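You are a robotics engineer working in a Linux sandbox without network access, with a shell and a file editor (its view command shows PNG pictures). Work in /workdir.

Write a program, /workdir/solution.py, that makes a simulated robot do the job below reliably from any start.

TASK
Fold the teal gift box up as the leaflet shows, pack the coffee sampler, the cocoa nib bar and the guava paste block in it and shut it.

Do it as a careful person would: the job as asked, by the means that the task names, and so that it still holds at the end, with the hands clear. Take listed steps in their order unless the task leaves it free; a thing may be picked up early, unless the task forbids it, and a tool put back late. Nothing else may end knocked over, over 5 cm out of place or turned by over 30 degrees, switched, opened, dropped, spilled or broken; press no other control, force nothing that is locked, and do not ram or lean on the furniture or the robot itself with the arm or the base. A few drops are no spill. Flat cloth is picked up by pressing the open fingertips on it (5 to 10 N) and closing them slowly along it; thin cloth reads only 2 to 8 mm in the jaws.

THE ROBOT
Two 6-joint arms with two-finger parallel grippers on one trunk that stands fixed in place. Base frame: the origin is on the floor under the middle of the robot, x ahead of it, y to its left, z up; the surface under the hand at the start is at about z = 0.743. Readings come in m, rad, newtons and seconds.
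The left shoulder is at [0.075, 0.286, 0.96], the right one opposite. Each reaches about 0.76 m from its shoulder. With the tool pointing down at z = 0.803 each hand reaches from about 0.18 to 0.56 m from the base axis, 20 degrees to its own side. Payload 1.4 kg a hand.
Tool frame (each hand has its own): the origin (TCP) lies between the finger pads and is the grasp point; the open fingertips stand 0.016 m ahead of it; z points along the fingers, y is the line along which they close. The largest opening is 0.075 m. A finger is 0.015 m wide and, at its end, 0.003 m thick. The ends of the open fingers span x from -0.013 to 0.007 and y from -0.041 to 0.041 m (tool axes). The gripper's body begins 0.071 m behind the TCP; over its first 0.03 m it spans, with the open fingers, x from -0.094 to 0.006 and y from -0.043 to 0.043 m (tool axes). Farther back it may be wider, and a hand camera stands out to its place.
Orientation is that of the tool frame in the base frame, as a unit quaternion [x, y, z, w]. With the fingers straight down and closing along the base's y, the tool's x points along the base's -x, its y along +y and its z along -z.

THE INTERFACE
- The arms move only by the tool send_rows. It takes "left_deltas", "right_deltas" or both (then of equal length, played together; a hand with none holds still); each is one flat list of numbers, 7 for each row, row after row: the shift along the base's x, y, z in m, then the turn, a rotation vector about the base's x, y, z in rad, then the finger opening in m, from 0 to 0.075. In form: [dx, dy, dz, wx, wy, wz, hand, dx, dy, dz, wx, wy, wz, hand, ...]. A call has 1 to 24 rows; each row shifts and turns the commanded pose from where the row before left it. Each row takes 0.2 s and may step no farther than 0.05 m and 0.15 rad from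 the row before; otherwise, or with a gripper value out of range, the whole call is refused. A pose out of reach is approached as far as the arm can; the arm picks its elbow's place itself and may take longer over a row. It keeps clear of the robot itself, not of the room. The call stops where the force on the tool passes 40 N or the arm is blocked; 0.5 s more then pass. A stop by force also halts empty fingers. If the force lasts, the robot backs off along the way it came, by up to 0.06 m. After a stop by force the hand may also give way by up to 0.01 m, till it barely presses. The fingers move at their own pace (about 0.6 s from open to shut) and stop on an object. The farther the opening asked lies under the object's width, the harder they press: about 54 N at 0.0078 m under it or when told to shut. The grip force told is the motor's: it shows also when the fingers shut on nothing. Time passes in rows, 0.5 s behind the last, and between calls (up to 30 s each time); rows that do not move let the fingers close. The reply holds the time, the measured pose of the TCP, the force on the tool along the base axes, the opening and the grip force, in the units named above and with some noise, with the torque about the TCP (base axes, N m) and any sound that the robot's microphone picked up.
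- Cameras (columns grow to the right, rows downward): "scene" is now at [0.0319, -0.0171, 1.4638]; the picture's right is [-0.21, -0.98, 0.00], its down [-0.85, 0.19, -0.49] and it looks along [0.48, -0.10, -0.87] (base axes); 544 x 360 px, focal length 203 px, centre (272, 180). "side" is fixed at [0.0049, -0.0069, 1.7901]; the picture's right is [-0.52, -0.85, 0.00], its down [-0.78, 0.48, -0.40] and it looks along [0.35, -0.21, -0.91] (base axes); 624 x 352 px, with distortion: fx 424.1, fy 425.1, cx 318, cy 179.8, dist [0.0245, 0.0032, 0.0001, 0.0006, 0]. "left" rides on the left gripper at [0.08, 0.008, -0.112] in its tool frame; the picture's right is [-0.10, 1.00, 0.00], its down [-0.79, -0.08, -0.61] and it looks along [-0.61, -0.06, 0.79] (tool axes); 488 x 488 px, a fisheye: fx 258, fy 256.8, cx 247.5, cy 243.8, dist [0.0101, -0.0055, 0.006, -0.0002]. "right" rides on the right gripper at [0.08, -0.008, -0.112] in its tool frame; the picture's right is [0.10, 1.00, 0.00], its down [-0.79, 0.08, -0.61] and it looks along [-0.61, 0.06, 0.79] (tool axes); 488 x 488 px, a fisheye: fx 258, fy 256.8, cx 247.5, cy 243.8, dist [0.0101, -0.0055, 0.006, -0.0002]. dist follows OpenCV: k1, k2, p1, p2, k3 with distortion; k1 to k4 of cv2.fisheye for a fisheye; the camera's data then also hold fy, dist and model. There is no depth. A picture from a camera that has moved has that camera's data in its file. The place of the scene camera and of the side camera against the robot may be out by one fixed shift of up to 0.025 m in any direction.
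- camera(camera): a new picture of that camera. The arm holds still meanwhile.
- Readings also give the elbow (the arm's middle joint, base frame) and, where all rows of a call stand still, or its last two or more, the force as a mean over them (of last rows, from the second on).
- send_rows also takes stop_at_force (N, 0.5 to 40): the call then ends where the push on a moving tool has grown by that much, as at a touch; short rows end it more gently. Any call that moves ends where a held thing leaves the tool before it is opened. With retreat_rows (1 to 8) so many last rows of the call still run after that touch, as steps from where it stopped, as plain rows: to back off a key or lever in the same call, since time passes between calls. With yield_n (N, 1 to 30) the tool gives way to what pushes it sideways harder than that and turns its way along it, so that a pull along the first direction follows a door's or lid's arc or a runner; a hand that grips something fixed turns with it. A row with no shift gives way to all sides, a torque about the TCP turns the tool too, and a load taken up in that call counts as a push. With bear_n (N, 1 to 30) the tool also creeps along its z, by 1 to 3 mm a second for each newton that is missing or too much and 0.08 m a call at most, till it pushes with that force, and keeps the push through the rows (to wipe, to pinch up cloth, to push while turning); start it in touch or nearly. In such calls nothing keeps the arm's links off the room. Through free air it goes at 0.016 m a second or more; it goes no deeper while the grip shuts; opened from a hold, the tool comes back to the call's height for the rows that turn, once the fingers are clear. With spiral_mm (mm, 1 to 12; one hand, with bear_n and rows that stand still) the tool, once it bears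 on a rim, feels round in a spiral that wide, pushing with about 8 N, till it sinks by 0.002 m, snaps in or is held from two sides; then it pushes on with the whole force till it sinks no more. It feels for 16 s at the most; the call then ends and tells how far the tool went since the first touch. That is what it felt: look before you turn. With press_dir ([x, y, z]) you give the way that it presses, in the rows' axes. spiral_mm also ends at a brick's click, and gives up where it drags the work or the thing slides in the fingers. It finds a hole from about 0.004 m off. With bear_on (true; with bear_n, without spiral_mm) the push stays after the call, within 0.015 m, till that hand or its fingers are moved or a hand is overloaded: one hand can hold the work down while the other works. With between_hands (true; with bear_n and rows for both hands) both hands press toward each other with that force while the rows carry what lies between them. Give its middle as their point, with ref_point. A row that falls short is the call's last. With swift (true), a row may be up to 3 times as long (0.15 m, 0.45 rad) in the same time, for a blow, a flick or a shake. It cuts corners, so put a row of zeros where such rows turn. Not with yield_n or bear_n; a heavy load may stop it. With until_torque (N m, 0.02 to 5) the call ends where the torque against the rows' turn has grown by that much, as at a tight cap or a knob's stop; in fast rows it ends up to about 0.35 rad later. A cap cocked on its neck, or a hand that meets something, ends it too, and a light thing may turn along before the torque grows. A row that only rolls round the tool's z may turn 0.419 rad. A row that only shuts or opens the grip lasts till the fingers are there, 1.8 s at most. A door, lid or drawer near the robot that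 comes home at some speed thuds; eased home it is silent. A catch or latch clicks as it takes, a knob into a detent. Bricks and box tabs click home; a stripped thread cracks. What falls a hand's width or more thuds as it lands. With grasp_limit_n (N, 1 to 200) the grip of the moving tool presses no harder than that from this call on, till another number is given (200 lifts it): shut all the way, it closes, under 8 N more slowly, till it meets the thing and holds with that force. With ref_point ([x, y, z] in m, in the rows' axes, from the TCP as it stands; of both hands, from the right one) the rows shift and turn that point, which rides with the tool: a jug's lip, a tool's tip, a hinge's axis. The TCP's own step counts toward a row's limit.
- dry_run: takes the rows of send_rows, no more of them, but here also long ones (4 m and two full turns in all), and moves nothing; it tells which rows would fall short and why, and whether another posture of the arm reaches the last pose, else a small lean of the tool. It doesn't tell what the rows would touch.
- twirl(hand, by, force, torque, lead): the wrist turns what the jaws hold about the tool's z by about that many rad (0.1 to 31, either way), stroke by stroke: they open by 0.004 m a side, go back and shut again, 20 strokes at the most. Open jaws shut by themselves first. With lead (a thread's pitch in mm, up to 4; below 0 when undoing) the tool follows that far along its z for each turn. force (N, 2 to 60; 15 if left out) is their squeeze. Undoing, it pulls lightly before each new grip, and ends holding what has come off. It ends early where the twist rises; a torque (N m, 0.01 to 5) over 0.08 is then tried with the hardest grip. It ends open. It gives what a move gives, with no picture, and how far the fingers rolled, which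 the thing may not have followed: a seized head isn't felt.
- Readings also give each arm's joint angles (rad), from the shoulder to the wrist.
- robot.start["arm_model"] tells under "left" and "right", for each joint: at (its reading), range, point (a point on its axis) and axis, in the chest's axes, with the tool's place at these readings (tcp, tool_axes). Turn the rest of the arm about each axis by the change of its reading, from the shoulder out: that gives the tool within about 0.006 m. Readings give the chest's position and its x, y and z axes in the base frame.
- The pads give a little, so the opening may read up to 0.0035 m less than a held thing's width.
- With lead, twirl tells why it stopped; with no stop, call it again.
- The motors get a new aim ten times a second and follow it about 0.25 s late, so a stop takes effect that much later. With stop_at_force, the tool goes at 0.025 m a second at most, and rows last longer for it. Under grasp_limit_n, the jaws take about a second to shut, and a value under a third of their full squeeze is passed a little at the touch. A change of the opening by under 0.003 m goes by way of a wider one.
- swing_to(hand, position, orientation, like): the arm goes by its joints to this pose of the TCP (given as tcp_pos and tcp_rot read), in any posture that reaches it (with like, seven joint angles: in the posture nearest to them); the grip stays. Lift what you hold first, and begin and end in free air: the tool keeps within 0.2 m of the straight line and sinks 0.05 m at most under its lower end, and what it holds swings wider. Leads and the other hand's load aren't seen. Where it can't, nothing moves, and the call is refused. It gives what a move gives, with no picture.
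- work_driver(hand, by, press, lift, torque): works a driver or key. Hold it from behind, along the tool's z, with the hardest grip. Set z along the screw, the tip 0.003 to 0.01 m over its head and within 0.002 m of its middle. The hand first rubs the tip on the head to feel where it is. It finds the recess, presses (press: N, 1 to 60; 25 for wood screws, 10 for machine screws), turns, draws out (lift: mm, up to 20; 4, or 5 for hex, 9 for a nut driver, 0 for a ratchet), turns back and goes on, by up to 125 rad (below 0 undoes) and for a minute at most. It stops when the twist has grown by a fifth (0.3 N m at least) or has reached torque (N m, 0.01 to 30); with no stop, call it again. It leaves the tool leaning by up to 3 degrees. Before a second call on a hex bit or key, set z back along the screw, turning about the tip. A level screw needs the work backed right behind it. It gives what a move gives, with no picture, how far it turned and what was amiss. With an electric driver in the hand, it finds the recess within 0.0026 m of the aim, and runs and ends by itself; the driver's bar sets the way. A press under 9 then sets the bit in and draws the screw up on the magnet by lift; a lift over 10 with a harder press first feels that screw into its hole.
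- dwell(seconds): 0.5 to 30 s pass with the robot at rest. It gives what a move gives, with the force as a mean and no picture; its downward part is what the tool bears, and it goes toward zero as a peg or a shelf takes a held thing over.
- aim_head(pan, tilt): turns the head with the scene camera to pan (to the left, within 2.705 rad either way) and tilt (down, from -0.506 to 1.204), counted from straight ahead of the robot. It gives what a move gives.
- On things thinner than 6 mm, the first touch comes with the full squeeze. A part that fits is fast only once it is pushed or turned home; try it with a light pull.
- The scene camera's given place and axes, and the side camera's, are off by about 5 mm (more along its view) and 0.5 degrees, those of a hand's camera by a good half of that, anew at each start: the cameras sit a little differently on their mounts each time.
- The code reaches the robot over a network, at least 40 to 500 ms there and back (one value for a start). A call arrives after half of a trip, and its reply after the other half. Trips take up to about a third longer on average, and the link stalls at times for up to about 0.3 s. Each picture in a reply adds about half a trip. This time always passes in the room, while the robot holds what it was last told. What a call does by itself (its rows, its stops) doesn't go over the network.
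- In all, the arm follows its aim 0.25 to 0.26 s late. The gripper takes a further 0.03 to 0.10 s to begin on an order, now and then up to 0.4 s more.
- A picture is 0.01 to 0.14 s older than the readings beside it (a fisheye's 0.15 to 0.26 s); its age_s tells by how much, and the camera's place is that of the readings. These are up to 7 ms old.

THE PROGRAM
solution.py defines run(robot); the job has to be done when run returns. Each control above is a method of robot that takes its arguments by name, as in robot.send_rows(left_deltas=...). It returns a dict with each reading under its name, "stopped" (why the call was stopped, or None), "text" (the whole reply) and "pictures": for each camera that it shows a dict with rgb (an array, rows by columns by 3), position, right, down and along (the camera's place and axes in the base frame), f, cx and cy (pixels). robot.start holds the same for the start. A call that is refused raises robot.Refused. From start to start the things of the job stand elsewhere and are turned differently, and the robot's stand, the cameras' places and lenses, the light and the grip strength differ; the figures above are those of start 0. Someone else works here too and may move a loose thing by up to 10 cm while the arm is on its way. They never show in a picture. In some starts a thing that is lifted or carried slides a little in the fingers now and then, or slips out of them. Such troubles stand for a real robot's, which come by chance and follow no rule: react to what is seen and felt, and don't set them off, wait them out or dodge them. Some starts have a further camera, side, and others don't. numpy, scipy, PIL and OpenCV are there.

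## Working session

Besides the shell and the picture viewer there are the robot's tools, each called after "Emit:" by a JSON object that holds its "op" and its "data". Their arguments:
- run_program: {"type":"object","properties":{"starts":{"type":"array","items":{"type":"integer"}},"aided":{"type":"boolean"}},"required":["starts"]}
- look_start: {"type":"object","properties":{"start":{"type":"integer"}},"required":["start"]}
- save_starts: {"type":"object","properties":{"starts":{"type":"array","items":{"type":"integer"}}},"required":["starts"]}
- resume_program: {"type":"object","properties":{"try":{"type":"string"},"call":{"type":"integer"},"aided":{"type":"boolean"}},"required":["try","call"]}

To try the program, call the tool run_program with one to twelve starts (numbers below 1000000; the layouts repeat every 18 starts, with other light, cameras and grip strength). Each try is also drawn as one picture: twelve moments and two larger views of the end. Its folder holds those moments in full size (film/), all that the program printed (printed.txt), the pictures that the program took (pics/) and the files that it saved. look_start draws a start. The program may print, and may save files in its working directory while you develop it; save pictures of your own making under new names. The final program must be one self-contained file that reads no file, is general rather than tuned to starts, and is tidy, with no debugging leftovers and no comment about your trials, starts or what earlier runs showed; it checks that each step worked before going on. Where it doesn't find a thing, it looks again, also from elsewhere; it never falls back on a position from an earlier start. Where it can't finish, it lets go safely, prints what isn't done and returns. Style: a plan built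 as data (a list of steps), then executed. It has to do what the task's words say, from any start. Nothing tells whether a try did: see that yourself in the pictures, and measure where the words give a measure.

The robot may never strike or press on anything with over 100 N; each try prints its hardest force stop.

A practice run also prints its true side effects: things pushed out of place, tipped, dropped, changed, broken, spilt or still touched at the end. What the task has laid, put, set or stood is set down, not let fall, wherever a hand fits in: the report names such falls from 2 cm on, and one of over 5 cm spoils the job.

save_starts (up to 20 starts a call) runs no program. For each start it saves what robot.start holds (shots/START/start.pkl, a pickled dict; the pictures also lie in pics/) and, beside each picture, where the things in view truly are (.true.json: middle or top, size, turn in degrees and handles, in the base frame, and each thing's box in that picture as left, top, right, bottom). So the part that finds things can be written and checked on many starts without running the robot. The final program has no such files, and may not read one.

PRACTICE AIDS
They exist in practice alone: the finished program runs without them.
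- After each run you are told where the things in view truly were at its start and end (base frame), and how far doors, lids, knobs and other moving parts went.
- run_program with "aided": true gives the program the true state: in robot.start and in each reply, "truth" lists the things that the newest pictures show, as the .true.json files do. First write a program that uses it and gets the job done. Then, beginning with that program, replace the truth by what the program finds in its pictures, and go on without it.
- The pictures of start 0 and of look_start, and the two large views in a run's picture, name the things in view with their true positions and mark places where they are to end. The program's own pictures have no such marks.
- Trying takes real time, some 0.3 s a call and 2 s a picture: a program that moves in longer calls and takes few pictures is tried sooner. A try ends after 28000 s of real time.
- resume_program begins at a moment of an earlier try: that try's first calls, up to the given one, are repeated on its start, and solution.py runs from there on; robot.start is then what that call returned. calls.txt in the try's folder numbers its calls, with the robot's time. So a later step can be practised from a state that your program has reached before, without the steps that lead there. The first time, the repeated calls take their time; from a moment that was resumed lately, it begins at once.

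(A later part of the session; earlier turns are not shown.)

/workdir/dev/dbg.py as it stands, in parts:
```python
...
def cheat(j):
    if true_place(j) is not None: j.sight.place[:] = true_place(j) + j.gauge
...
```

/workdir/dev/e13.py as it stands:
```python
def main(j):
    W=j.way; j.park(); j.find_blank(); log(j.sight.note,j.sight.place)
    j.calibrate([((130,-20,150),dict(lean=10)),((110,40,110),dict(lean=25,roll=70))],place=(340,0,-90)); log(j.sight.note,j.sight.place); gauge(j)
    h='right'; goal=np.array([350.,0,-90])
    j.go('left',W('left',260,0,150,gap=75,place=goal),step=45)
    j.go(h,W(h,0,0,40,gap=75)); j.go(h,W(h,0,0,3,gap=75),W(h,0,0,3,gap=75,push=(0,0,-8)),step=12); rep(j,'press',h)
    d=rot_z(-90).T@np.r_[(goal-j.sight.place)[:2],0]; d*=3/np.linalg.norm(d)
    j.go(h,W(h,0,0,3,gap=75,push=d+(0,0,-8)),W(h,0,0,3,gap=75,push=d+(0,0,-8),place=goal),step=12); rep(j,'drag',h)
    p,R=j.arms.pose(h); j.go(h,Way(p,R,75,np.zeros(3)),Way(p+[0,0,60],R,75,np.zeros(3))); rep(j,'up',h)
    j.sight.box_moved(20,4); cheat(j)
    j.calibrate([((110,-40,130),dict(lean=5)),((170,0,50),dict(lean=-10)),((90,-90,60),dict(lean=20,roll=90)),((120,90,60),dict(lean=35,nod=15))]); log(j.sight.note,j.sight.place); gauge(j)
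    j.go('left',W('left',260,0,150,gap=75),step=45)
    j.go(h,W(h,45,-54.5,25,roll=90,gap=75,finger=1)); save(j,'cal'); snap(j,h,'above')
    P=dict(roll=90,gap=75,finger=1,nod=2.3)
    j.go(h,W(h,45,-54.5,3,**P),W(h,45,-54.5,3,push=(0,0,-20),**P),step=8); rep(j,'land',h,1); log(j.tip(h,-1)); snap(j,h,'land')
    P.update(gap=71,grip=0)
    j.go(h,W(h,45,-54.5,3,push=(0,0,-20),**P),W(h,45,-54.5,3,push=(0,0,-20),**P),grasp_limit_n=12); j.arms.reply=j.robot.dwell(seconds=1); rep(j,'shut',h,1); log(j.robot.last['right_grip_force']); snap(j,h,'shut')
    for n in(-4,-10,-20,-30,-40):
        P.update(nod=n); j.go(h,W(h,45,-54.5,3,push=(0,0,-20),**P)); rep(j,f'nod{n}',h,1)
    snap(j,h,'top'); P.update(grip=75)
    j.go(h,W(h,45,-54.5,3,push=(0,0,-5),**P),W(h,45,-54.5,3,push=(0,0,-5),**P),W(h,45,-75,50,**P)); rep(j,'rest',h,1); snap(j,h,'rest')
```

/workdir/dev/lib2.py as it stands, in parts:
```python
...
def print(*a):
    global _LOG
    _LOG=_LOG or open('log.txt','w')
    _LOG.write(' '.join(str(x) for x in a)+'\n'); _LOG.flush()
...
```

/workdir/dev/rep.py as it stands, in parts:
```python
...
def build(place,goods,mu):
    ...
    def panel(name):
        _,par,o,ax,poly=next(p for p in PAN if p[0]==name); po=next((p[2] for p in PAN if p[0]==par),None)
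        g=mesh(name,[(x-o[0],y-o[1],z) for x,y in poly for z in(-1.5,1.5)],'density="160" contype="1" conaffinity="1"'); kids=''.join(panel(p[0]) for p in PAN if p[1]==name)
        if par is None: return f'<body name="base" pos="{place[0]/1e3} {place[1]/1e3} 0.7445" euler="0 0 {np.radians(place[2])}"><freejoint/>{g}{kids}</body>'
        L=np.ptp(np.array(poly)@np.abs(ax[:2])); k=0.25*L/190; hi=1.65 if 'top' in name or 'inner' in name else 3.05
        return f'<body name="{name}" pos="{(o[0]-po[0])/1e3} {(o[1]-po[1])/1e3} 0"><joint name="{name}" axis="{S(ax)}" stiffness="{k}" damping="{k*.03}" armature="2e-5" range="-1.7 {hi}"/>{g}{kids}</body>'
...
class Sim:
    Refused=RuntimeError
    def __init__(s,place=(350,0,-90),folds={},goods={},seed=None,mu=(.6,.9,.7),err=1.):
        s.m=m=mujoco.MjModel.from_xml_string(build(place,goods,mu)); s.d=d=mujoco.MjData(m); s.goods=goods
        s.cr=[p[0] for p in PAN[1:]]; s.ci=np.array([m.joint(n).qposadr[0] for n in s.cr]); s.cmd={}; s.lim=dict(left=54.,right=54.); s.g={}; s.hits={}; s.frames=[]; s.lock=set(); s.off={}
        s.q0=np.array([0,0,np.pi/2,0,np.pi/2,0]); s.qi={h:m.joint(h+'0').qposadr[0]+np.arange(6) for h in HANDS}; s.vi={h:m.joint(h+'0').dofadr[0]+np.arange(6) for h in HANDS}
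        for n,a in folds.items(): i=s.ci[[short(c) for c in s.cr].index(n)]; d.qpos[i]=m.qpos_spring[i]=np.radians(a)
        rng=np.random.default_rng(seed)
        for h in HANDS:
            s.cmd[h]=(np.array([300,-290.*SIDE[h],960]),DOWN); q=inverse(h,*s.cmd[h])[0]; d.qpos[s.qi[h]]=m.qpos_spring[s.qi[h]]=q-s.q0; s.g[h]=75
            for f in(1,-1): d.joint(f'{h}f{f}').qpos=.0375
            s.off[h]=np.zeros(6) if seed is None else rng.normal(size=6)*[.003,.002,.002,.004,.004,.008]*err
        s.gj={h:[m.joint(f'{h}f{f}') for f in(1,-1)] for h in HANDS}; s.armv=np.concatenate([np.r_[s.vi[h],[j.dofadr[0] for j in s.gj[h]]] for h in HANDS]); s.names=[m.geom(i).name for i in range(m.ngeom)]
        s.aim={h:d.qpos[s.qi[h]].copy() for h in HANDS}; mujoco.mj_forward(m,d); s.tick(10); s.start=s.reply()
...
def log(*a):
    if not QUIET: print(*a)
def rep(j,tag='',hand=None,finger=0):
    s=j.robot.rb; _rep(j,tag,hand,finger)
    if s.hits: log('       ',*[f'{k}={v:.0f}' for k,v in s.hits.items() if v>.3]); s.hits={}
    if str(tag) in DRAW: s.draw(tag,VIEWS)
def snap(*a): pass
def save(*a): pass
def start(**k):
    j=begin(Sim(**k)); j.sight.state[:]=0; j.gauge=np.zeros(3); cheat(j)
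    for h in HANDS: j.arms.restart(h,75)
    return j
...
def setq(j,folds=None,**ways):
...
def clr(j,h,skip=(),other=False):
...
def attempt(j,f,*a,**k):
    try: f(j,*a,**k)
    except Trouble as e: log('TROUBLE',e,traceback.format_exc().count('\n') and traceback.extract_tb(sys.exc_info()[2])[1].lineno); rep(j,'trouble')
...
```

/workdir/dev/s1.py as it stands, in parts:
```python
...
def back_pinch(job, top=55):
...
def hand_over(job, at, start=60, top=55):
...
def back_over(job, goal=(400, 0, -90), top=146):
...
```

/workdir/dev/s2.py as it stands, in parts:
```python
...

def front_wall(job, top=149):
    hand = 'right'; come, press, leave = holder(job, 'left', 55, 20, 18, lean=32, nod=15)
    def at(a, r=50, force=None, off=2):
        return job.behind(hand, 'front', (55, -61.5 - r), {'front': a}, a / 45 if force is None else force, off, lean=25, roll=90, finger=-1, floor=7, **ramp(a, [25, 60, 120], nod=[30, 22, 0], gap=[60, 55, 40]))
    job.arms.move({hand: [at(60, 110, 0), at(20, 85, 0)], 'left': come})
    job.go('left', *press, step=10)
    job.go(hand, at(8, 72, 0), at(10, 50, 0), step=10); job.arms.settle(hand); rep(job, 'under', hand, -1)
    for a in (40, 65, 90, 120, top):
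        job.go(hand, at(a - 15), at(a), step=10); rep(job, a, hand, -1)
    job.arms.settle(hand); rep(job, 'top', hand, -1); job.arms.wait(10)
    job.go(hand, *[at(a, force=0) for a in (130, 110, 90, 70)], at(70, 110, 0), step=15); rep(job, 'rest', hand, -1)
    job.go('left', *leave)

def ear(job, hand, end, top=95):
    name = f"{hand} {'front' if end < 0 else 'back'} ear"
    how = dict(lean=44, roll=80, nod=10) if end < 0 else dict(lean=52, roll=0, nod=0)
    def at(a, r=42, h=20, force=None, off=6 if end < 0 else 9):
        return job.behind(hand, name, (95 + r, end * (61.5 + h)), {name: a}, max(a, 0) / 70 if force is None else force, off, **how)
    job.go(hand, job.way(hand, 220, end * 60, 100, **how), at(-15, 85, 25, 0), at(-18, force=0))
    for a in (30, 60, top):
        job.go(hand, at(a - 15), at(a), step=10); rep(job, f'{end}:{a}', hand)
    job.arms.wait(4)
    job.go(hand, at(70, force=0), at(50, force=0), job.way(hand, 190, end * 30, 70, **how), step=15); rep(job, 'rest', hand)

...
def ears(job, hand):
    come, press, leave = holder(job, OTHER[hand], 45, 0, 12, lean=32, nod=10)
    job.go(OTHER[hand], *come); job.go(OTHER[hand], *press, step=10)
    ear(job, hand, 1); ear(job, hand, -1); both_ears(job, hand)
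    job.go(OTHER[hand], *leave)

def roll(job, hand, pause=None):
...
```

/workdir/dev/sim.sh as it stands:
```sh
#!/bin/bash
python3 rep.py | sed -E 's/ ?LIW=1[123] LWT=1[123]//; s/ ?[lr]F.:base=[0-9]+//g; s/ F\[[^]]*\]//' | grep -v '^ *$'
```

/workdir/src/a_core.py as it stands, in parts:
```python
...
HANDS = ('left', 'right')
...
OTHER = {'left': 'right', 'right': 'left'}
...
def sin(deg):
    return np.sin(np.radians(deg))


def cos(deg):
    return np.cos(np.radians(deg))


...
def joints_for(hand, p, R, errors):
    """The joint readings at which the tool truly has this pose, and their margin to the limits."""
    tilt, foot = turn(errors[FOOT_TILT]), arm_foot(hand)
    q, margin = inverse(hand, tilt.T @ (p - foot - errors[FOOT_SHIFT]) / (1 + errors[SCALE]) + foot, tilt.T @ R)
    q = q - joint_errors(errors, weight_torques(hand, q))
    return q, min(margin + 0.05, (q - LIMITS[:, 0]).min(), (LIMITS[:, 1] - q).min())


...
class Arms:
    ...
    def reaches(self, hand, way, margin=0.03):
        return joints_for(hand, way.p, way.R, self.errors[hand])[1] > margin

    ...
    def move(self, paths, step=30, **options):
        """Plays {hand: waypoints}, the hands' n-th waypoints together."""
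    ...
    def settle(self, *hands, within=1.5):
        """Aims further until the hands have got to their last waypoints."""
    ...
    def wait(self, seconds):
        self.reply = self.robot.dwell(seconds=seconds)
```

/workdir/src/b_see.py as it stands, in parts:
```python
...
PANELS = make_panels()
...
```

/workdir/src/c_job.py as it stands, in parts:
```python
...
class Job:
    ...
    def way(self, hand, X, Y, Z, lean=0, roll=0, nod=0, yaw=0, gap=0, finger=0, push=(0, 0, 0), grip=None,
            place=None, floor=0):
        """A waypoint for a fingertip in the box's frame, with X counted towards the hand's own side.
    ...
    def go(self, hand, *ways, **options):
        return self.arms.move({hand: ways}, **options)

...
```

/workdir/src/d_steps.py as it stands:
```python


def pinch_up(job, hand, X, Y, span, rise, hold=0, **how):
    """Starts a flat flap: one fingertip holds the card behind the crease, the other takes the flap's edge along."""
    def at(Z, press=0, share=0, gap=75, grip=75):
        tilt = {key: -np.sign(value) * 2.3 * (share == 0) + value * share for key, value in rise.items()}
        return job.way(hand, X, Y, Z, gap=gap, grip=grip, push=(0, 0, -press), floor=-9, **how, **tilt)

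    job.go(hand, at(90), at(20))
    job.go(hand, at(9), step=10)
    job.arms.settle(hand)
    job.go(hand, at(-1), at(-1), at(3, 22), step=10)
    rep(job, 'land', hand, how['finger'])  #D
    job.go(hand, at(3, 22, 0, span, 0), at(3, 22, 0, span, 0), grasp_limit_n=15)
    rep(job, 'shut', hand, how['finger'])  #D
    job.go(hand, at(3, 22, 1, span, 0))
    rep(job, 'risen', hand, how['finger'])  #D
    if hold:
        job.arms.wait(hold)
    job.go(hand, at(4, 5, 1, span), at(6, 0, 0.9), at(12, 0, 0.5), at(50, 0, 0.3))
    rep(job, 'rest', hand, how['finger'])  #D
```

View /workdir/pics/a.png

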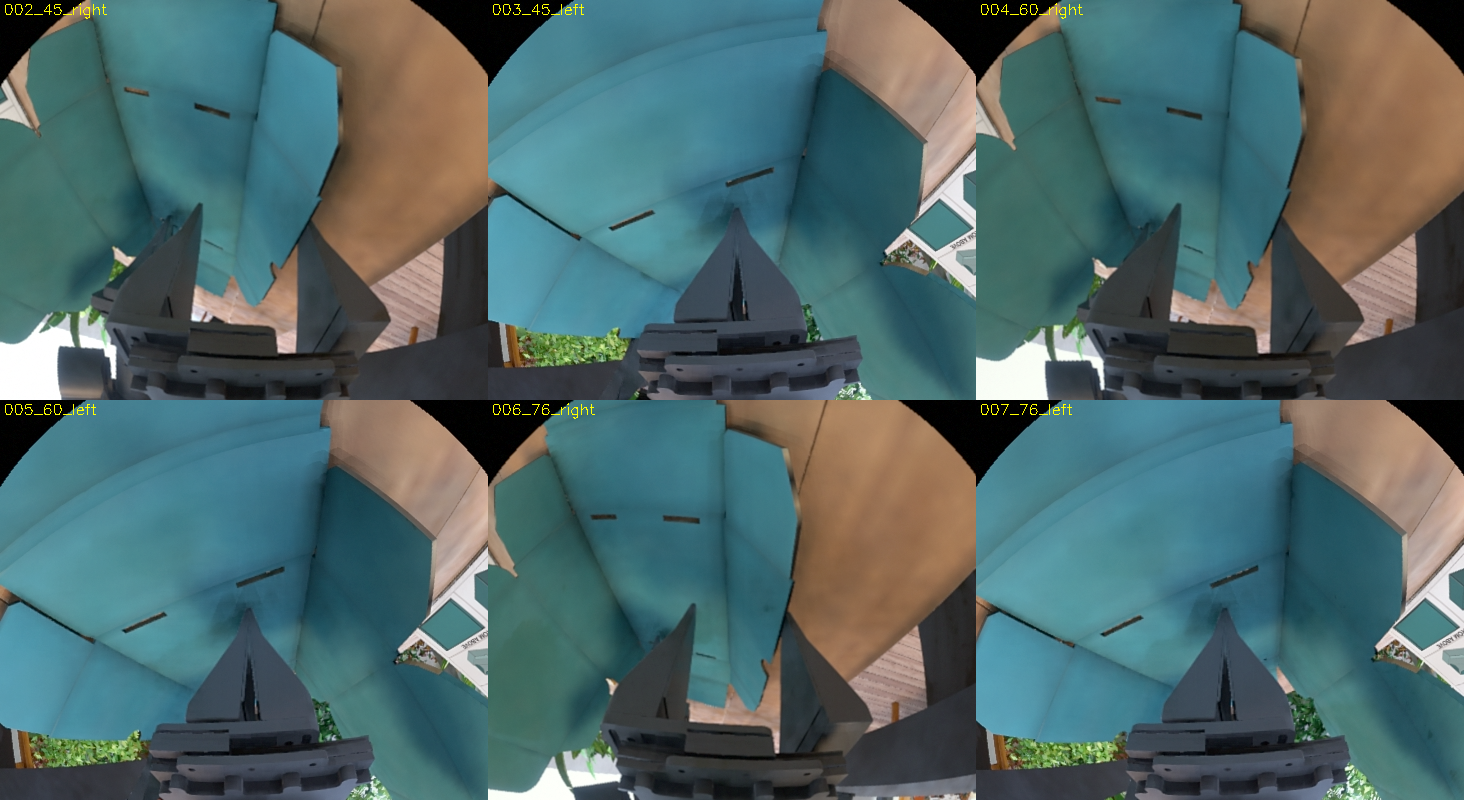

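```bash
cd /workdir/dev && ./sim.sh <<'EOF'
j=start()
def W(th,lean,c,X=55,r=35,y=0,gap=0): return j.way('right',X,-61.5-r*cos(th),1.5+r*sin(th),lean=lean,roll=90,nod=90-th,place=(c,y,-90),gap=gap)
for c in (260,300,330,360,400):
  for lean in (20,35,45,55):
    out=[]
    for th in (45,55,65,90,130,140,150):
        w=W(th,lean,c); mg=setq(j,right=w); cl=[x for x in clr(j,'right') if 'plat' in x[1]]
        out.append(f"{th}:{joints_for('right',w.p,w.R,j.arms.errors['right'])[1]:5.2f}"+(f"/{cl[0][0]:3.0f}" if cl else '    '))
    print(c,lean,*out)
EOF
```

```text
260 20 45: 0.35/-37 55: 0.35/-44 65: 0.39/-36 90: 0.60/  6 130: 0.61/ 40 140: 0.37/ 40 150: 0.12/ 40
260 35 45: 0.08/-41 55: 0.08/-53 65: 0.13/-43 90: 0.37/  6 130: 0.66/ 40 140: 0.59/ 40 150: 0.36/ 40
260 45 45:-0.19/-44 55:-0.06/-48 65:-0.02/-47 90: 0.23/  6 130: 0.54/ 40 140: 0.47/ 40 150: 0.41/ 40
260 55 45:-0.94/-34 55:-0.65/-46 65:-0.16/-45 90: 0.11/  6 130: 0.42/ 40 140: 0.35/ 40 150: 0.29/ 40
300 20 45: 0.32/-37 55: 0.35/-43 65: 0.42/-19 90: 0.71/ 40 130: 0.46/ 40 140: 0.21/ 40 150:-0.07/ 40
300 35 45: 0.07/-41 55: 0.10/-43 65: 0.18/-26 90: 0.49/ 40 130: 0.68/ 40 140: 0.45/ 40 150: 0.17/ 40
300 45 45:-0.26/-44 55:-0.01/-39 65: 0.05/-25 90: 0.36/ 40 130: 0.55/ 40 140: 0.49/ 40 150: 0.35/ 40
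300 55 45:-0.82/-36 55:-0.39/-46 65:-0.02/-22 90: 0.26/ 40 130: 0.42/ 40 140: 0.36/ 40 150: 0.31/ 40
330 20 45: 0.32/-33 55: 0.37/-18 65: 0.46/  5 90: 0.80/ 40 130: 0.35/ 40 140: 0.07/ 40 150:-0.25/ 40
330 35 45: 0.10/-41 55: 0.15/-18 65: 0.24/  2 90: 0.59/ 40 130: 0.59/ 40 140: 0.32/ 40 150: 0.02/ 40
330 45 45:-0.19/-44 55: 0.04/-28 65: 0.13/  2 90: 0.47/ 40 130: 0.56/ 40 140: 0.50/ 40 150: 0.20/ 40
330 55 45:-0.63/-35 55:-0.17/-21 65: 0.06/  5 90: 0.38/ 40 130: 0.42/ 40 140: 0.37/ 40 150: 0.33/ 40
360 20 45: 0.34/-33 55: 0.41/ -1 65: 0.52/  0 90: 0.90/ 40 130: 0.22/ 40 140:-0.09/ 40 150:-0.56/ 40
360 35 45: 0.14/-39 55: 0.21/ -4 65: 0.32/ 32 90: 0.70/ 40 130: 0.46/ 40 140: 0.17/ 40 150:-0.17/ 40
360 45 45:-0.09/-28 55: 0.12/ -1 65: 0.22/ 32 90: 0.59/ 40 130: 0.56/ 40 140: 0.35/ 40 150: 0.03/ 40
360 55 45:-0.42/-34 55: 0.02/ -8 65: 0.16/ 21 90: 0.50/ 40 130: 0.43/ 40 140: 0.38/ 40 150: 0.25/ 40
400 20 45: 0.39/ -7 55: 0.49/ 30 65: 0.62/ 40 90: 1.05/ 40 130: 0.02/ 40 140:-0.45/ 40 150:-1.02/ 40
400 35 45: 0.22/  1 55: 0.31/ 32 65: 0.43/ 40 90: 0.86/ 40 130: 0.28/ 40 140:-0.07/ 40 150:-0.52/ 40
400 45 45: 0.07/-14 55: 0.23/ 24 65: 0.35/ 40 90: 0.76/ 40 130: 0.46/ 40 140: 0.14/ 40 150:-0.26/ 40
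400 55 45:-0.16/-25 55: 0.21/ 10 65: 0.30/ 40 90: 0.67/ 40 130: 0.44/ 40 140: 0.35/ 40 150: 0.01/ 40
```

```bash
cd /workdir/dev && sed -i 's/k=0.25\*L\/190/k=0.4*L\/190/; s/mu=(.6,.9,.7)/mu=(.5,.75,.35)/' rep.py && sed -i 's/grasp_limit_n=15)/grasp_limit_n=10)/' ../src/d_steps.py && python3 - <<'EOF'
s=open('s2.py').read()
a=s.index('def front_wall(job'); b=s.index('def ear(job')
new='''def front_pinch(job, hand='right'):
    nod = next(n for n in range(-48, 0, 2) if job.arms.reaches(hand, job.way(hand, 55, -54, 3, roll=90, nod=n, gap=68, finger=1, floor=-9), 0.25)); log('nod', nod)
    pinch_up(job, hand, 55, -53, 71, dict(nod=nod), 6, roll=90, finger=1); cheat(job)
    pinch_up(job, hand, 55, -52, 66, dict(nod=nod), 6, roll=90, finger=1); cheat(job)

def front_wall(job, top=149, hand='right', wall=42):
    place = job.sight.place.copy(); near = np.array([min(place[0], 330), 0, -90])
    def at(a, gap=0, r=35, out=0, press=0, place=None):
        return job.way(hand, 55 + max(r - 35, 0) * 0.6, -61.5 - r * cos(a) - out * sin(a), 1.5 + r * sin(a) - out * cos(a), lean=45, roll=90, nod=90 - a, grip=gap, push=(0, 0, -press), place=place)
    a0 = np.interp(place[0], [300, 330, 365], [78, 69, 59]); out = np.clip(64 * sin(a0 - wall) - 16, 0, 20)
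    job.go(hand, at(a0 + 12, 75, 110, out + 15), at(a0, 75, 35, out), step=20); job.arms.settle(hand); rep(job, 'in', hand)
    job.go(hand, at(a0, 50, 35, out), at(a0, 25, 35, out * 0.6), at(a0, 0, 35), at(a0, 0, 35), grasp_limit_n=200); rep(job, 'grip', hand)
    job.go(hand, at(90), at(90, place=near), step=15); job.sight.place[:] = near; rep(job, '90', hand)
    job.go(hand, *[at(a, press=(a - 90) / 15) for a in (105, 120, 135, top)]); rep(job, 'over', hand); job.arms.settle(hand); rep(job, 'top', hand)
    job.arms.wait(10)
    job.go(hand, *[at(a) for a in (135, 120, 105, 88)]); rep(job, 'back', hand)
    job.go(hand, at(88, place=place), step=15); job.sight.place[:] = place; rep(job, 'placed', hand)
    job.go(hand, *[at(88, 45)] * 3, at(88, 45, 110)); rep(job, 'rest', hand)

'''
s=s[:a]+new+s[b:]
s=s.replace("dict(lean=52, roll=0, nod=0)","dict(lean=50, roll=0, nod=8)")
open('s2.py','w').write(s)
s=open('s1.py').read()
s=s.replace("top=55","top=50").replace("grasp_limit_n=15","grasp_limit_n=12")
open('s1.py','w').write(s)
EOF
cat > e21.py <<'EOF'
def away(j, hand): j.go(hand, j.way(hand, 260, -30, 170, gap=75), step=45)
def main(j):
    j.sight.folds = dict.fromkeys(list(PANELS)[1:], 0.0); cheat(j)
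    for h in HANDS:
        away(j, OTHER[h]); pinch_up(j, h, 160, 0, 70, dict(lean=-42), finger=-1); cheat(j)
    save(j, 'sides'); front_pinch(j); save(j, 'pinched')
    front_wall(j); j.sight.folds['front'] = 85; cheat(j); save(j, 'fw'); snap(j, 'scene', 'fw')
    at = back_pinch(j); hand_over(j, at, 62); back_over(j); j.sight.folds['back'] = 81; cheat(j); save(j, 'bw')
    for h in ('right', 'left'):
        ears(j, h); cheat(j); save(j, 'ears' + h[0]); snap(j, 'scene', 'ears')
    for h in ('right', 'left'):
        roll(j, h); cheat(j); save(j, 'roll' + h[0]); snap(j, 'scene', 'roll')
EOF
./sim.sh <<'EOF' | cut -c1-150 | sed -E 's/ [LR]IW=[12].//g' | awk '/^[0-9]+ land r\[ 5/{p=1} /1:30/{p=0} p||/TROU/'
exec(open('s1.py').read()+open('s2.py').read()+open('e21.py').read())
j=start(place=(365,-5,-88))
attempt(j,main)
EOF
```

```text
17 land r[ 55 -53   3] g75 box[366  -5 -88]
        rF-:table=6
18 shut r[ 55 -54   3] g72 box[366  -5 -88]
        rF-:FW=8
19 risen r[ 55 -54   4] g68 box[366  -5 -88] FW=38
        rF-:FW=12
21 rest r[ 55 -53  50] g75 box[367  -4 -88] FW=14
        rF-:FW=7
24 land r[ 55 -52   3] g75 box[367  -4 -88] FW=14
        rF-:table=8
25 shut r[ 55 -53   3] g70 box[366  -5 -88] FW=16
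        rF-:table=18 rF-:FW=8
26 risen r[ 54 -56   4] g63 box[370  -4 -87] FW=48
        rF-:FW=20
28 rest r[ 55 -52  50] g75 box[374  -3 -87] FW=24
        rF-:FW=16 rF+:FW=14
29 in r[ 55 -82  30] g75 box[375  -3 -87] FW=24
30 grip r[ 47 -65  49] g3 box[413   2 -88] FW=49
        rF-:FW=51 rF+:FW=56
31 90 r[ 41 -31  55] g5 box[394  12 -89] FW=56
        rF-:FW=54 rF+:FW=66
32 over r[ 60 -34  15] g-3 box[428  25 -82] tilt5 z0.7502 BW=-4 FW=21 lid=-2
        rF-:FW=55 rF+:FW=73 rF+:RFE=3 rcam:table=3 rpalm:RFE=4
35 top r[ 55 -30  19] g-3 box[433  27 -83] tilt3 z0.7479 BW=-3 FW=22 lid=-2
        rpalm:RFE=4 rF+:RFE=2
37 back r[ 51 -62  44] g-3 box[433  27 -84] FW=32
        rF+:RFE=2 rF+2:RFE=0
38 placed r[ 52 -62  42] g-3 box[433  27 -84] FW=32
39 rest r[ 98 -65 114] g45 box[433  27 -84] FW=32
TROUBLE the right hand cannot reach 111
39 trouble  box[433  27 -84] FW=32
```

```bash
cd /workdir/dev && cat > s1.py <<'EOF'

def wall(job, end, top=147):
    place = job.sight.place.copy(); name = 'front' if end < 0 else 'back'
    over = np.array([400 if end > 0 else min(place[0], 335), 0, -90])
    def grip(hand, angle, gap=0, back=0, press=0, out=0, place=None):
        r = 43 + max(back - 50, 0) * 0.5
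        return job.way(hand, 133 + back, end * (61.5 + r * cos(angle) + out * sin(angle)), 1.5 + r * sin(angle) - out * cos(angle) + np.interp(angle, [70, 90], [0, 1]),
                       lean=52, roll=90, nod=end * (angle - 90), grip=gap, push=(0, 0, -press), place=place)
    def pinch(Z, press=0, nod=-4, gap=75, grip=75):
        return job.way('right', 118, end * 53.5, Z, roll=90, nod=end * nod, finger=-end, gap=gap, grip=grip, push=(0, 0, -press), floor=-9)
    rise = next(n for n in range(50, 0, -2) if job.arms.reaches('right', pinch(3, 0, n, 62), 0.2))
    start = 62 if end > 0 else np.interp(place[0], [300, 330, 365], [78, 70, 62]); out = np.clip(43 * sin(start - rise), 0, 15); log('rise', rise, start, out)
    job.arms.move({'right': [pinch(90), pinch(20)], 'left': [grip('left', start + 10, 75, 110)]})
    job.go('right', pinch(9), step=10); job.arms.settle('right')
    job.go('right', pinch(0), pinch(0), pinch(3, 22), step=10); rep(job, 'land', 'right', -end)
    job.go('right', *[pinch(3, 22, -4, 70, 0)] * 2, grasp_limit_n=15); rep(job, 'shut', 'right', -end)
    job.go('right', pinch(3, 20, 10, 66, 0), pinch(3, 11, 30, 62, 0), pinch(3, 8, rise, 62, 0)); rep(job, 'risen', 'right', -end)
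    job.go('left', grip('left', start, 75, 45, out=out), grip('left', start, 75, out=out), step=15); rep(job, 'in', 'left')
    job.go('left', grip('left', start, 40, out=out), grip('left', start, 10), grip('left', start), grip('left', start), grasp_limit_n=200); rep(job, 'grip', 'left')
    job.go('right', pinch(4, 4, rise, 62), pinch(6, 0, rise), job.way('right', 125, end * 20, 40 + 40 * (end > 0), roll=90, nod=end * (rise - 10), finger=-end, gap=75), job.way('right', 200, 0, 110, roll=90, nod=end * 20, lean=30, gap=75)); rep(job, 'let go', 'left')
    job.arms.move({'left': [grip('left', 88)], 'right': [grip('right', 88, 75, 110)]}); rep(job, '88', 'left')
    job.go('right', grip('right', 88, 75), step=15)
    job.go('right', *[grip('right', 88)] * 2, grasp_limit_n=200); rep(job, 'both', 'right'); save(job, name + 'both')
    job.arms.move({h: [grip(h, 88, place=over)] for h in HANDS}, step=15); job.sight.place[:] = over; rep(job, 'moved', 'right')
    job.arms.move({h: [grip(h, a, press=(a - 88) / 12) for a in (105, 120, 135, top)] for h in HANDS}); rep(job, 'over', 'right')
    job.arms.settle(*HANDS); rep(job, 'top', 'right')
    job.arms.wait(10)
    job.arms.move({h: [grip(h, b) for b in (130, 115, 100, 86)] for h in HANDS}); rep(job, 'back', 'right')
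    if end < 0:
        job.arms.move({h: [grip(h, 86, place=(place[0], 0, -90))] for h in HANDS}, step=15); job.sight.place[:] = place[0], 0, -90
    job.arms.move({h: [grip(h, 86, 50)] * 3 + [grip(h, 86, 50, 70)] for h in HANDS}); rep(job, 'rest', 'right')
EOF
python3 - <<'EOF'
s=open('s2.py').read()
a=s.index('def front_pinch(job'); b=s.index('def ear(job')
open('s2.py','w').write(s[:a]+s[b:])
EOF
sed -i 's/grasp_limit_n=10)/grasp_limit_n=15)/' ../src/d_steps.py
cat > e21.py <<'EOF'
def away(j, hand): j.go(hand, j.way(hand, 260, -30, 170, gap=75), step=45)
def sides(j):
    j.sight.folds = dict.fromkeys(list(PANELS)[1:], 0.0); cheat(j)
    for h in HANDS:
        away(j, OTHER[h]); pinch_up(j, h, 160, 0, 70, dict(lean=-42), finger=-1); cheat(j)
    away(j, 'right'); save(j, 'sides')
def fw(j): wall(j, -1); j.sight.folds['front'] = 85; cheat(j); save(j, 'fw'); snap(j, 'scene', 'fw')
def bw(j): wall(j, 1); j.sight.folds['back'] = 83; cheat(j); save(j, 'bw')
def ears2(j):
    for h in ('right', 'left'):
        ears(j, h); cheat(j); save(j, 'ears' + h[0]); snap(j, 'scene', 'ears')
def rolls(j):
    for h in ('right', 'left'):
        roll(j, h); cheat(j); save(j, 'roll' + h[0]); snap(j, 'scene', 'roll')
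def main(j):
    sides(j); fw(j); bw(j); ears2(j); rolls(j)
EOF
for c in 365 305; do ./sim.sh <<EOF | cut -c1-150 | sed -E 's/ [LR]IW=[12].//g'
exec(open('s1.py').read()+open('s2.py').read()+open('e21.py').read())
j=start(place=($c,-5,-88),folds={'LIW':17,'RIW':17})
attempt(j,fw); attempt(j,bw)
EOF
done
```

```text
rise 36 62.0 15.0
3 land r[116 -54   4] g74 box[365  -5 -88]
        rF-:table=19
4 shut r[116 -64   3] g61 box[364  -5 -88]
        rF-:table=19 rF+:ROW=25 rF-:RFE=12
5 risen r[116 -64   4] g59 box[364  -5 -88] FW=38 RFE=7
        rF-:RFE=18 rF+:ROW=25 rF+:RFE=26
TROUBLE the left hand cannot reach 91
5 trouble  box[364  -5 -88] FW=38 RFE=7
rise 50 62 8.940202705163651
8 land r[117  55   7] g74 box[378  -4 -85] FW=14
        rF-:RFE=15 rF+:RFE=13 rF+:ROW=12 rF+:RBE=19
9 shut r[114 105   3] g-3 box[378  -4 -84] FW=14
        rF+:RBE=19 rF-:RBE=19
10 risen r[121  59   5] g-3 box[355  -2 -92] FW=14
        rF-:RBE=10 rF+:RBE=18
11 in l[133  90  35] g75 box[355  -2 -92] FW=14
        rF+:RBE=2
12 grip l[133  82  39] g-3 box[355  -2 -92] FW=14
        rF+:RBE=2
13 let go l[133  82  40] g-3 box[352   0 -93] FW=14
        rF+:RBE=2 rF-:RBE=8
14 88 l[133  63  45] g-3 box[352   0 -93] FW=14
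16 both r[133  63  46] g-3 box[352   0 -93] FW=14
17 moved r[133  63  45] g-3 box[352   0 -93] FW=14
18 over r[140  18  10] g-3 box[352   0 -93] FW=14 LOW=-2 LWT=-6 ROW=-2 RWT=-6
        lcam:table=9 rcam:table=9 lpalm:LIW=1 rpalm:RIW=1
21 top r[133  24  10] g-3 box[352   0 -93] FW=14 LWT=-3 RWT=-3
        lcam:table=4 rcam:table=7 rpalm:RIW=1 lpalm:LIW=1
23 back r[127  75  56] g-3 box[352   0 -93] FW=14
        rcam:table=2 rpalm:RIW=0 lpalm:LIW=0 lcam:table=2
24 rest r[199  72  62] g50 box[352   0 -93] FW=14
rise 46 76.66666666666667 15.0
3 land r[116 -54   4] g74 box[305  -5 -88]
        rF-:table=19
4 shut r[116 -63   3] g62 box[303  -5 -88]
        rF-:table=18 rF+:ROW=25 rF-:RFE=12
5 risen r[117 -63   4] g59 box[304  -5 -88] FW=48 RFE=8
        rF-:RFE=16 rF+:ROW=25 rF+:RFE=27
TROUBLE the left hand cannot reach 91
5 trouble  box[304  -5 -88] FW=48 RFE=8
rise 50 62 8.940202705163651
8 land r[117  55   7] g74 box[327  -1 -82] FW=20
        rF-:RFE=15 rF+:RFE=14 rF+:ROW=19 rF+:RBE=19
9 shut r[114 104   3] g-3 box[328  -1 -82] FW=20
        rF+:RBE=19 rF-:ROW=9 rF-:RBE=8
10 risen r[122  58   5] g-3 box[304   0 -90] FW=20
        rF-:RBE=9 rF+:RBE=17 rF+:ROW=10
11 in l[133  90  35] g75 box[304   0 -90] FW=20
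        rF+:ROW=1
12 grip l[133  82  39] g-3 box[304   0 -90] FW=20
        rF+:ROW=1
13 let go l[133  82  40] g-3 box[302   0 -91] FW=20
        rF+:ROW=1 rF-:ROW=8
14 88 l[133  63  45] g-3 box[302   0 -91] FW=20
16 both r[133  63  45] g-3 box[302   0 -91] FW=20
17 moved r[133  63  45] g-3 box[302   0 -91] FW=20
18 over r[140  18  10] g-3 box[302   1 -91] FW=20 LOW=-2 LWT=-6 ROW=-2 RWT=-5
        lcam:table=9 rcam:table=9 rpalm:RIW=1 lpalm:LIW=1
21 top r[133  24  10] g-3 box[300   2 -92] FW=20 LWT=-3
        lcam:table=6 rcam:table=6 rpalm:RIW=1 lpalm:LIW=1
23 back r[127  75  56] g-3 box[300   2 -92] FW=20
        lcam:table=2 rcam:table=2 lpalm:LIW=0
24 rest r[199  72  62] g50 box[300   2 -92] FW=20
```

```bash
cd /workdir/dev && ./sim.sh <<'EOF'
j=start()
def W(th,lean,c,X=133,r=43,y=0,gap=0): return j.way('right',X,-61.5-r*cos(th),1.5+r*sin(th),lean=lean,roll=90,nod=90-th,place=(c,y,-90),gap=gap)
for X in (133,90,55):
 for c in (300,330,365):
  for lean in (20,30,40,52):
    out=[]
    for th in (60,70,80,90,140,148):
        w=W(th,lean,c,X); mg=setq(j,right=w); cl=[x for x in clr(j,'right') if 'plat' in x[1]]
        out.append(f"{th}:{joints_for('right',w.p,w.R,j.arms.errors['right'])[1]:5.2f}"+(f"/{cl[0][0]:3.0f}" if cl and cl[0][0]<30 else '    '))
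    print(X,c,lean,*out)
EOF
```

```text
133 300 20 60: 0.09/-28 70: 0.21/-11 80: 0.35/ 18 90: 0.51     140: 0.18     148:-0.01    
133 300 30 60:-0.06/-31 70: 0.08/-11 80: 0.23/  0 90: 0.41     140: 0.26     148: 0.07    
133 300 40 60:-0.19/-32 70:-0.03/-11 80: 0.14/ 18 90: 0.32     140: 0.34     148: 0.15    
133 300 52 60:-0.46/-28 70:-0.11/-11 80: 0.07/ 18 90: 0.25     140: 0.42     148: 0.24    
133 330 20 60: 0.14/-10 70: 0.27/ 18 80: 0.44     90: 0.61     140: 0.06     148:-0.15    
133 330 30 60: 0.00/-14 70: 0.16/ 18 80: 0.33     90: 0.52     140: 0.14     148:-0.06    
133 330 40 60:-0.10/-14 70: 0.07/ 18 80: 0.25     90: 0.44     140: 0.22     148: 0.03    
133 330 52 60:-0.14/-12 70: 0.01/ 18 80: 0.19     90: 0.38     140: 0.31     148: 0.12    
133 365 20 60: 0.21/ 23 70: 0.37     80: 0.55     90: 0.74     140:-0.10     148:-0.37    
133 365 30 60: 0.10/ 21 70: 0.27     80: 0.45     90: 0.65     140:-0.01     148:-0.25    
133 365 40 60: 0.02/ 19 70: 0.20     80: 0.38     90: 0.58     140: 0.08     148:-0.14    
133 365 52 60:-0.00/ 21 70: 0.16     80: 0.34     90: 0.53     140: 0.18     148:-0.03    
90 300 20 60: 0.25/-28 70: 0.35/-11 80: 0.47/ 18 90: 0.62     140: 0.18     148:-0.03    
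90 300 30 60: 0.09/-31 70: 0.19/-11 80: 0.33/ 18 90: 0.49     140: 0.30     148: 0.09    
90 300 40 60:-0.06/-32 70: 0.06/-11 80: 0.21/ 18 90: 0.37     140: 0.42     148: 0.21    
90 300 52 60:-0.16/-28 70:-0.05/-11 80: 0.09/  0 90: 0.25     140: 0.44     148: 0.38    
90 330 20 60: 0.28/-10 70: 0.40/ 18 80: 0.55     90: 0.71     140: 0.05     148:-0.18    
90 330 30 60: 0.13/-14 70: 0.26/  0 80: 0.42     90: 0.59     140: 0.17     148:-0.05    
90 330 40 60: 0.01/-14 70: 0.15/  0 80: 0.31     90: 0.48     140: 0.30     148: 0.08    
90 330 52 60:-0.07/-12 70: 0.05/  0 80: 0.21     90: 0.37     140: 0.46     148: 0.24    
90 365 20 60: 0.35/ 23 70: 0.49     80: 0.65     90: 0.84     140:-0.13     148:-0.50    
90 365 30 60: 0.21/ 21 70: 0.36     80: 0.53     90: 0.72     140: 0.01     148:-0.26    
90 365 40 60: 0.11/ 19 70: 0.26     80: 0.43     90: 0.62     140: 0.14     148:-0.10    
90 365 52 60: 0.05/ 21 70: 0.18     80: 0.35     90: 0.52     140: 0.30     148: 0.07    
55 300 20 60: 0.39/-28 70: 0.47/-11 80: 0.58/ 18 90: 0.72     140: 0.17     148:-0.06    
55 300 30 60: 0.21/-31 70: 0.31/-11 80: 0.43/ 18 90: 0.57     140: 0.33     148: 0.10    
55 300 40 60: 0.07/-32 70: 0.16/-11 80: 0.29/  0 90: 0.43     140: 0.50     148: 0.27    
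55 300 52 60:-0.05/-28 70: 0.03/-11 80: 0.15/  0 90: 0.29     140: 0.40     148: 0.36    
55 330 20 60: 0.42/-10 70: 0.52/ 18 80: 0.66     90: 0.81     140: 0.03     148:-0.23    
55 330 30 60: 0.26/-14 70: 0.37/  0 80: 0.51     90: 0.67     140: 0.19     148:-0.05    
55 330 40 60: 0.12/-14 70: 0.24/ 18 80: 0.38     90: 0.54     140: 0.36     148: 0.12    
55 330 52 60: 0.02/-12 70: 0.12/ 18 80: 0.26     90: 0.41     140: 0.41     148: 0.36    
55 365 20 60: 0.47/ 23 70: 0.60     80: 0.75     90: 0.93     140:-0.18     148:-0.55    
55 365 30 60: 0.32/ 21 70: 0.46     80: 0.62     90: 0.79     140: 0.01     148:-0.30    
55 365 40 60: 0.21/ 19 70: 0.34     80: 0.50     90: 0.67     140: 0.19     148:-0.08    
55 365 52 60: 0.12/ 19 70: 0.24     80: 0.39     90: 0.55     140: 0.43     148: 0.17    
```

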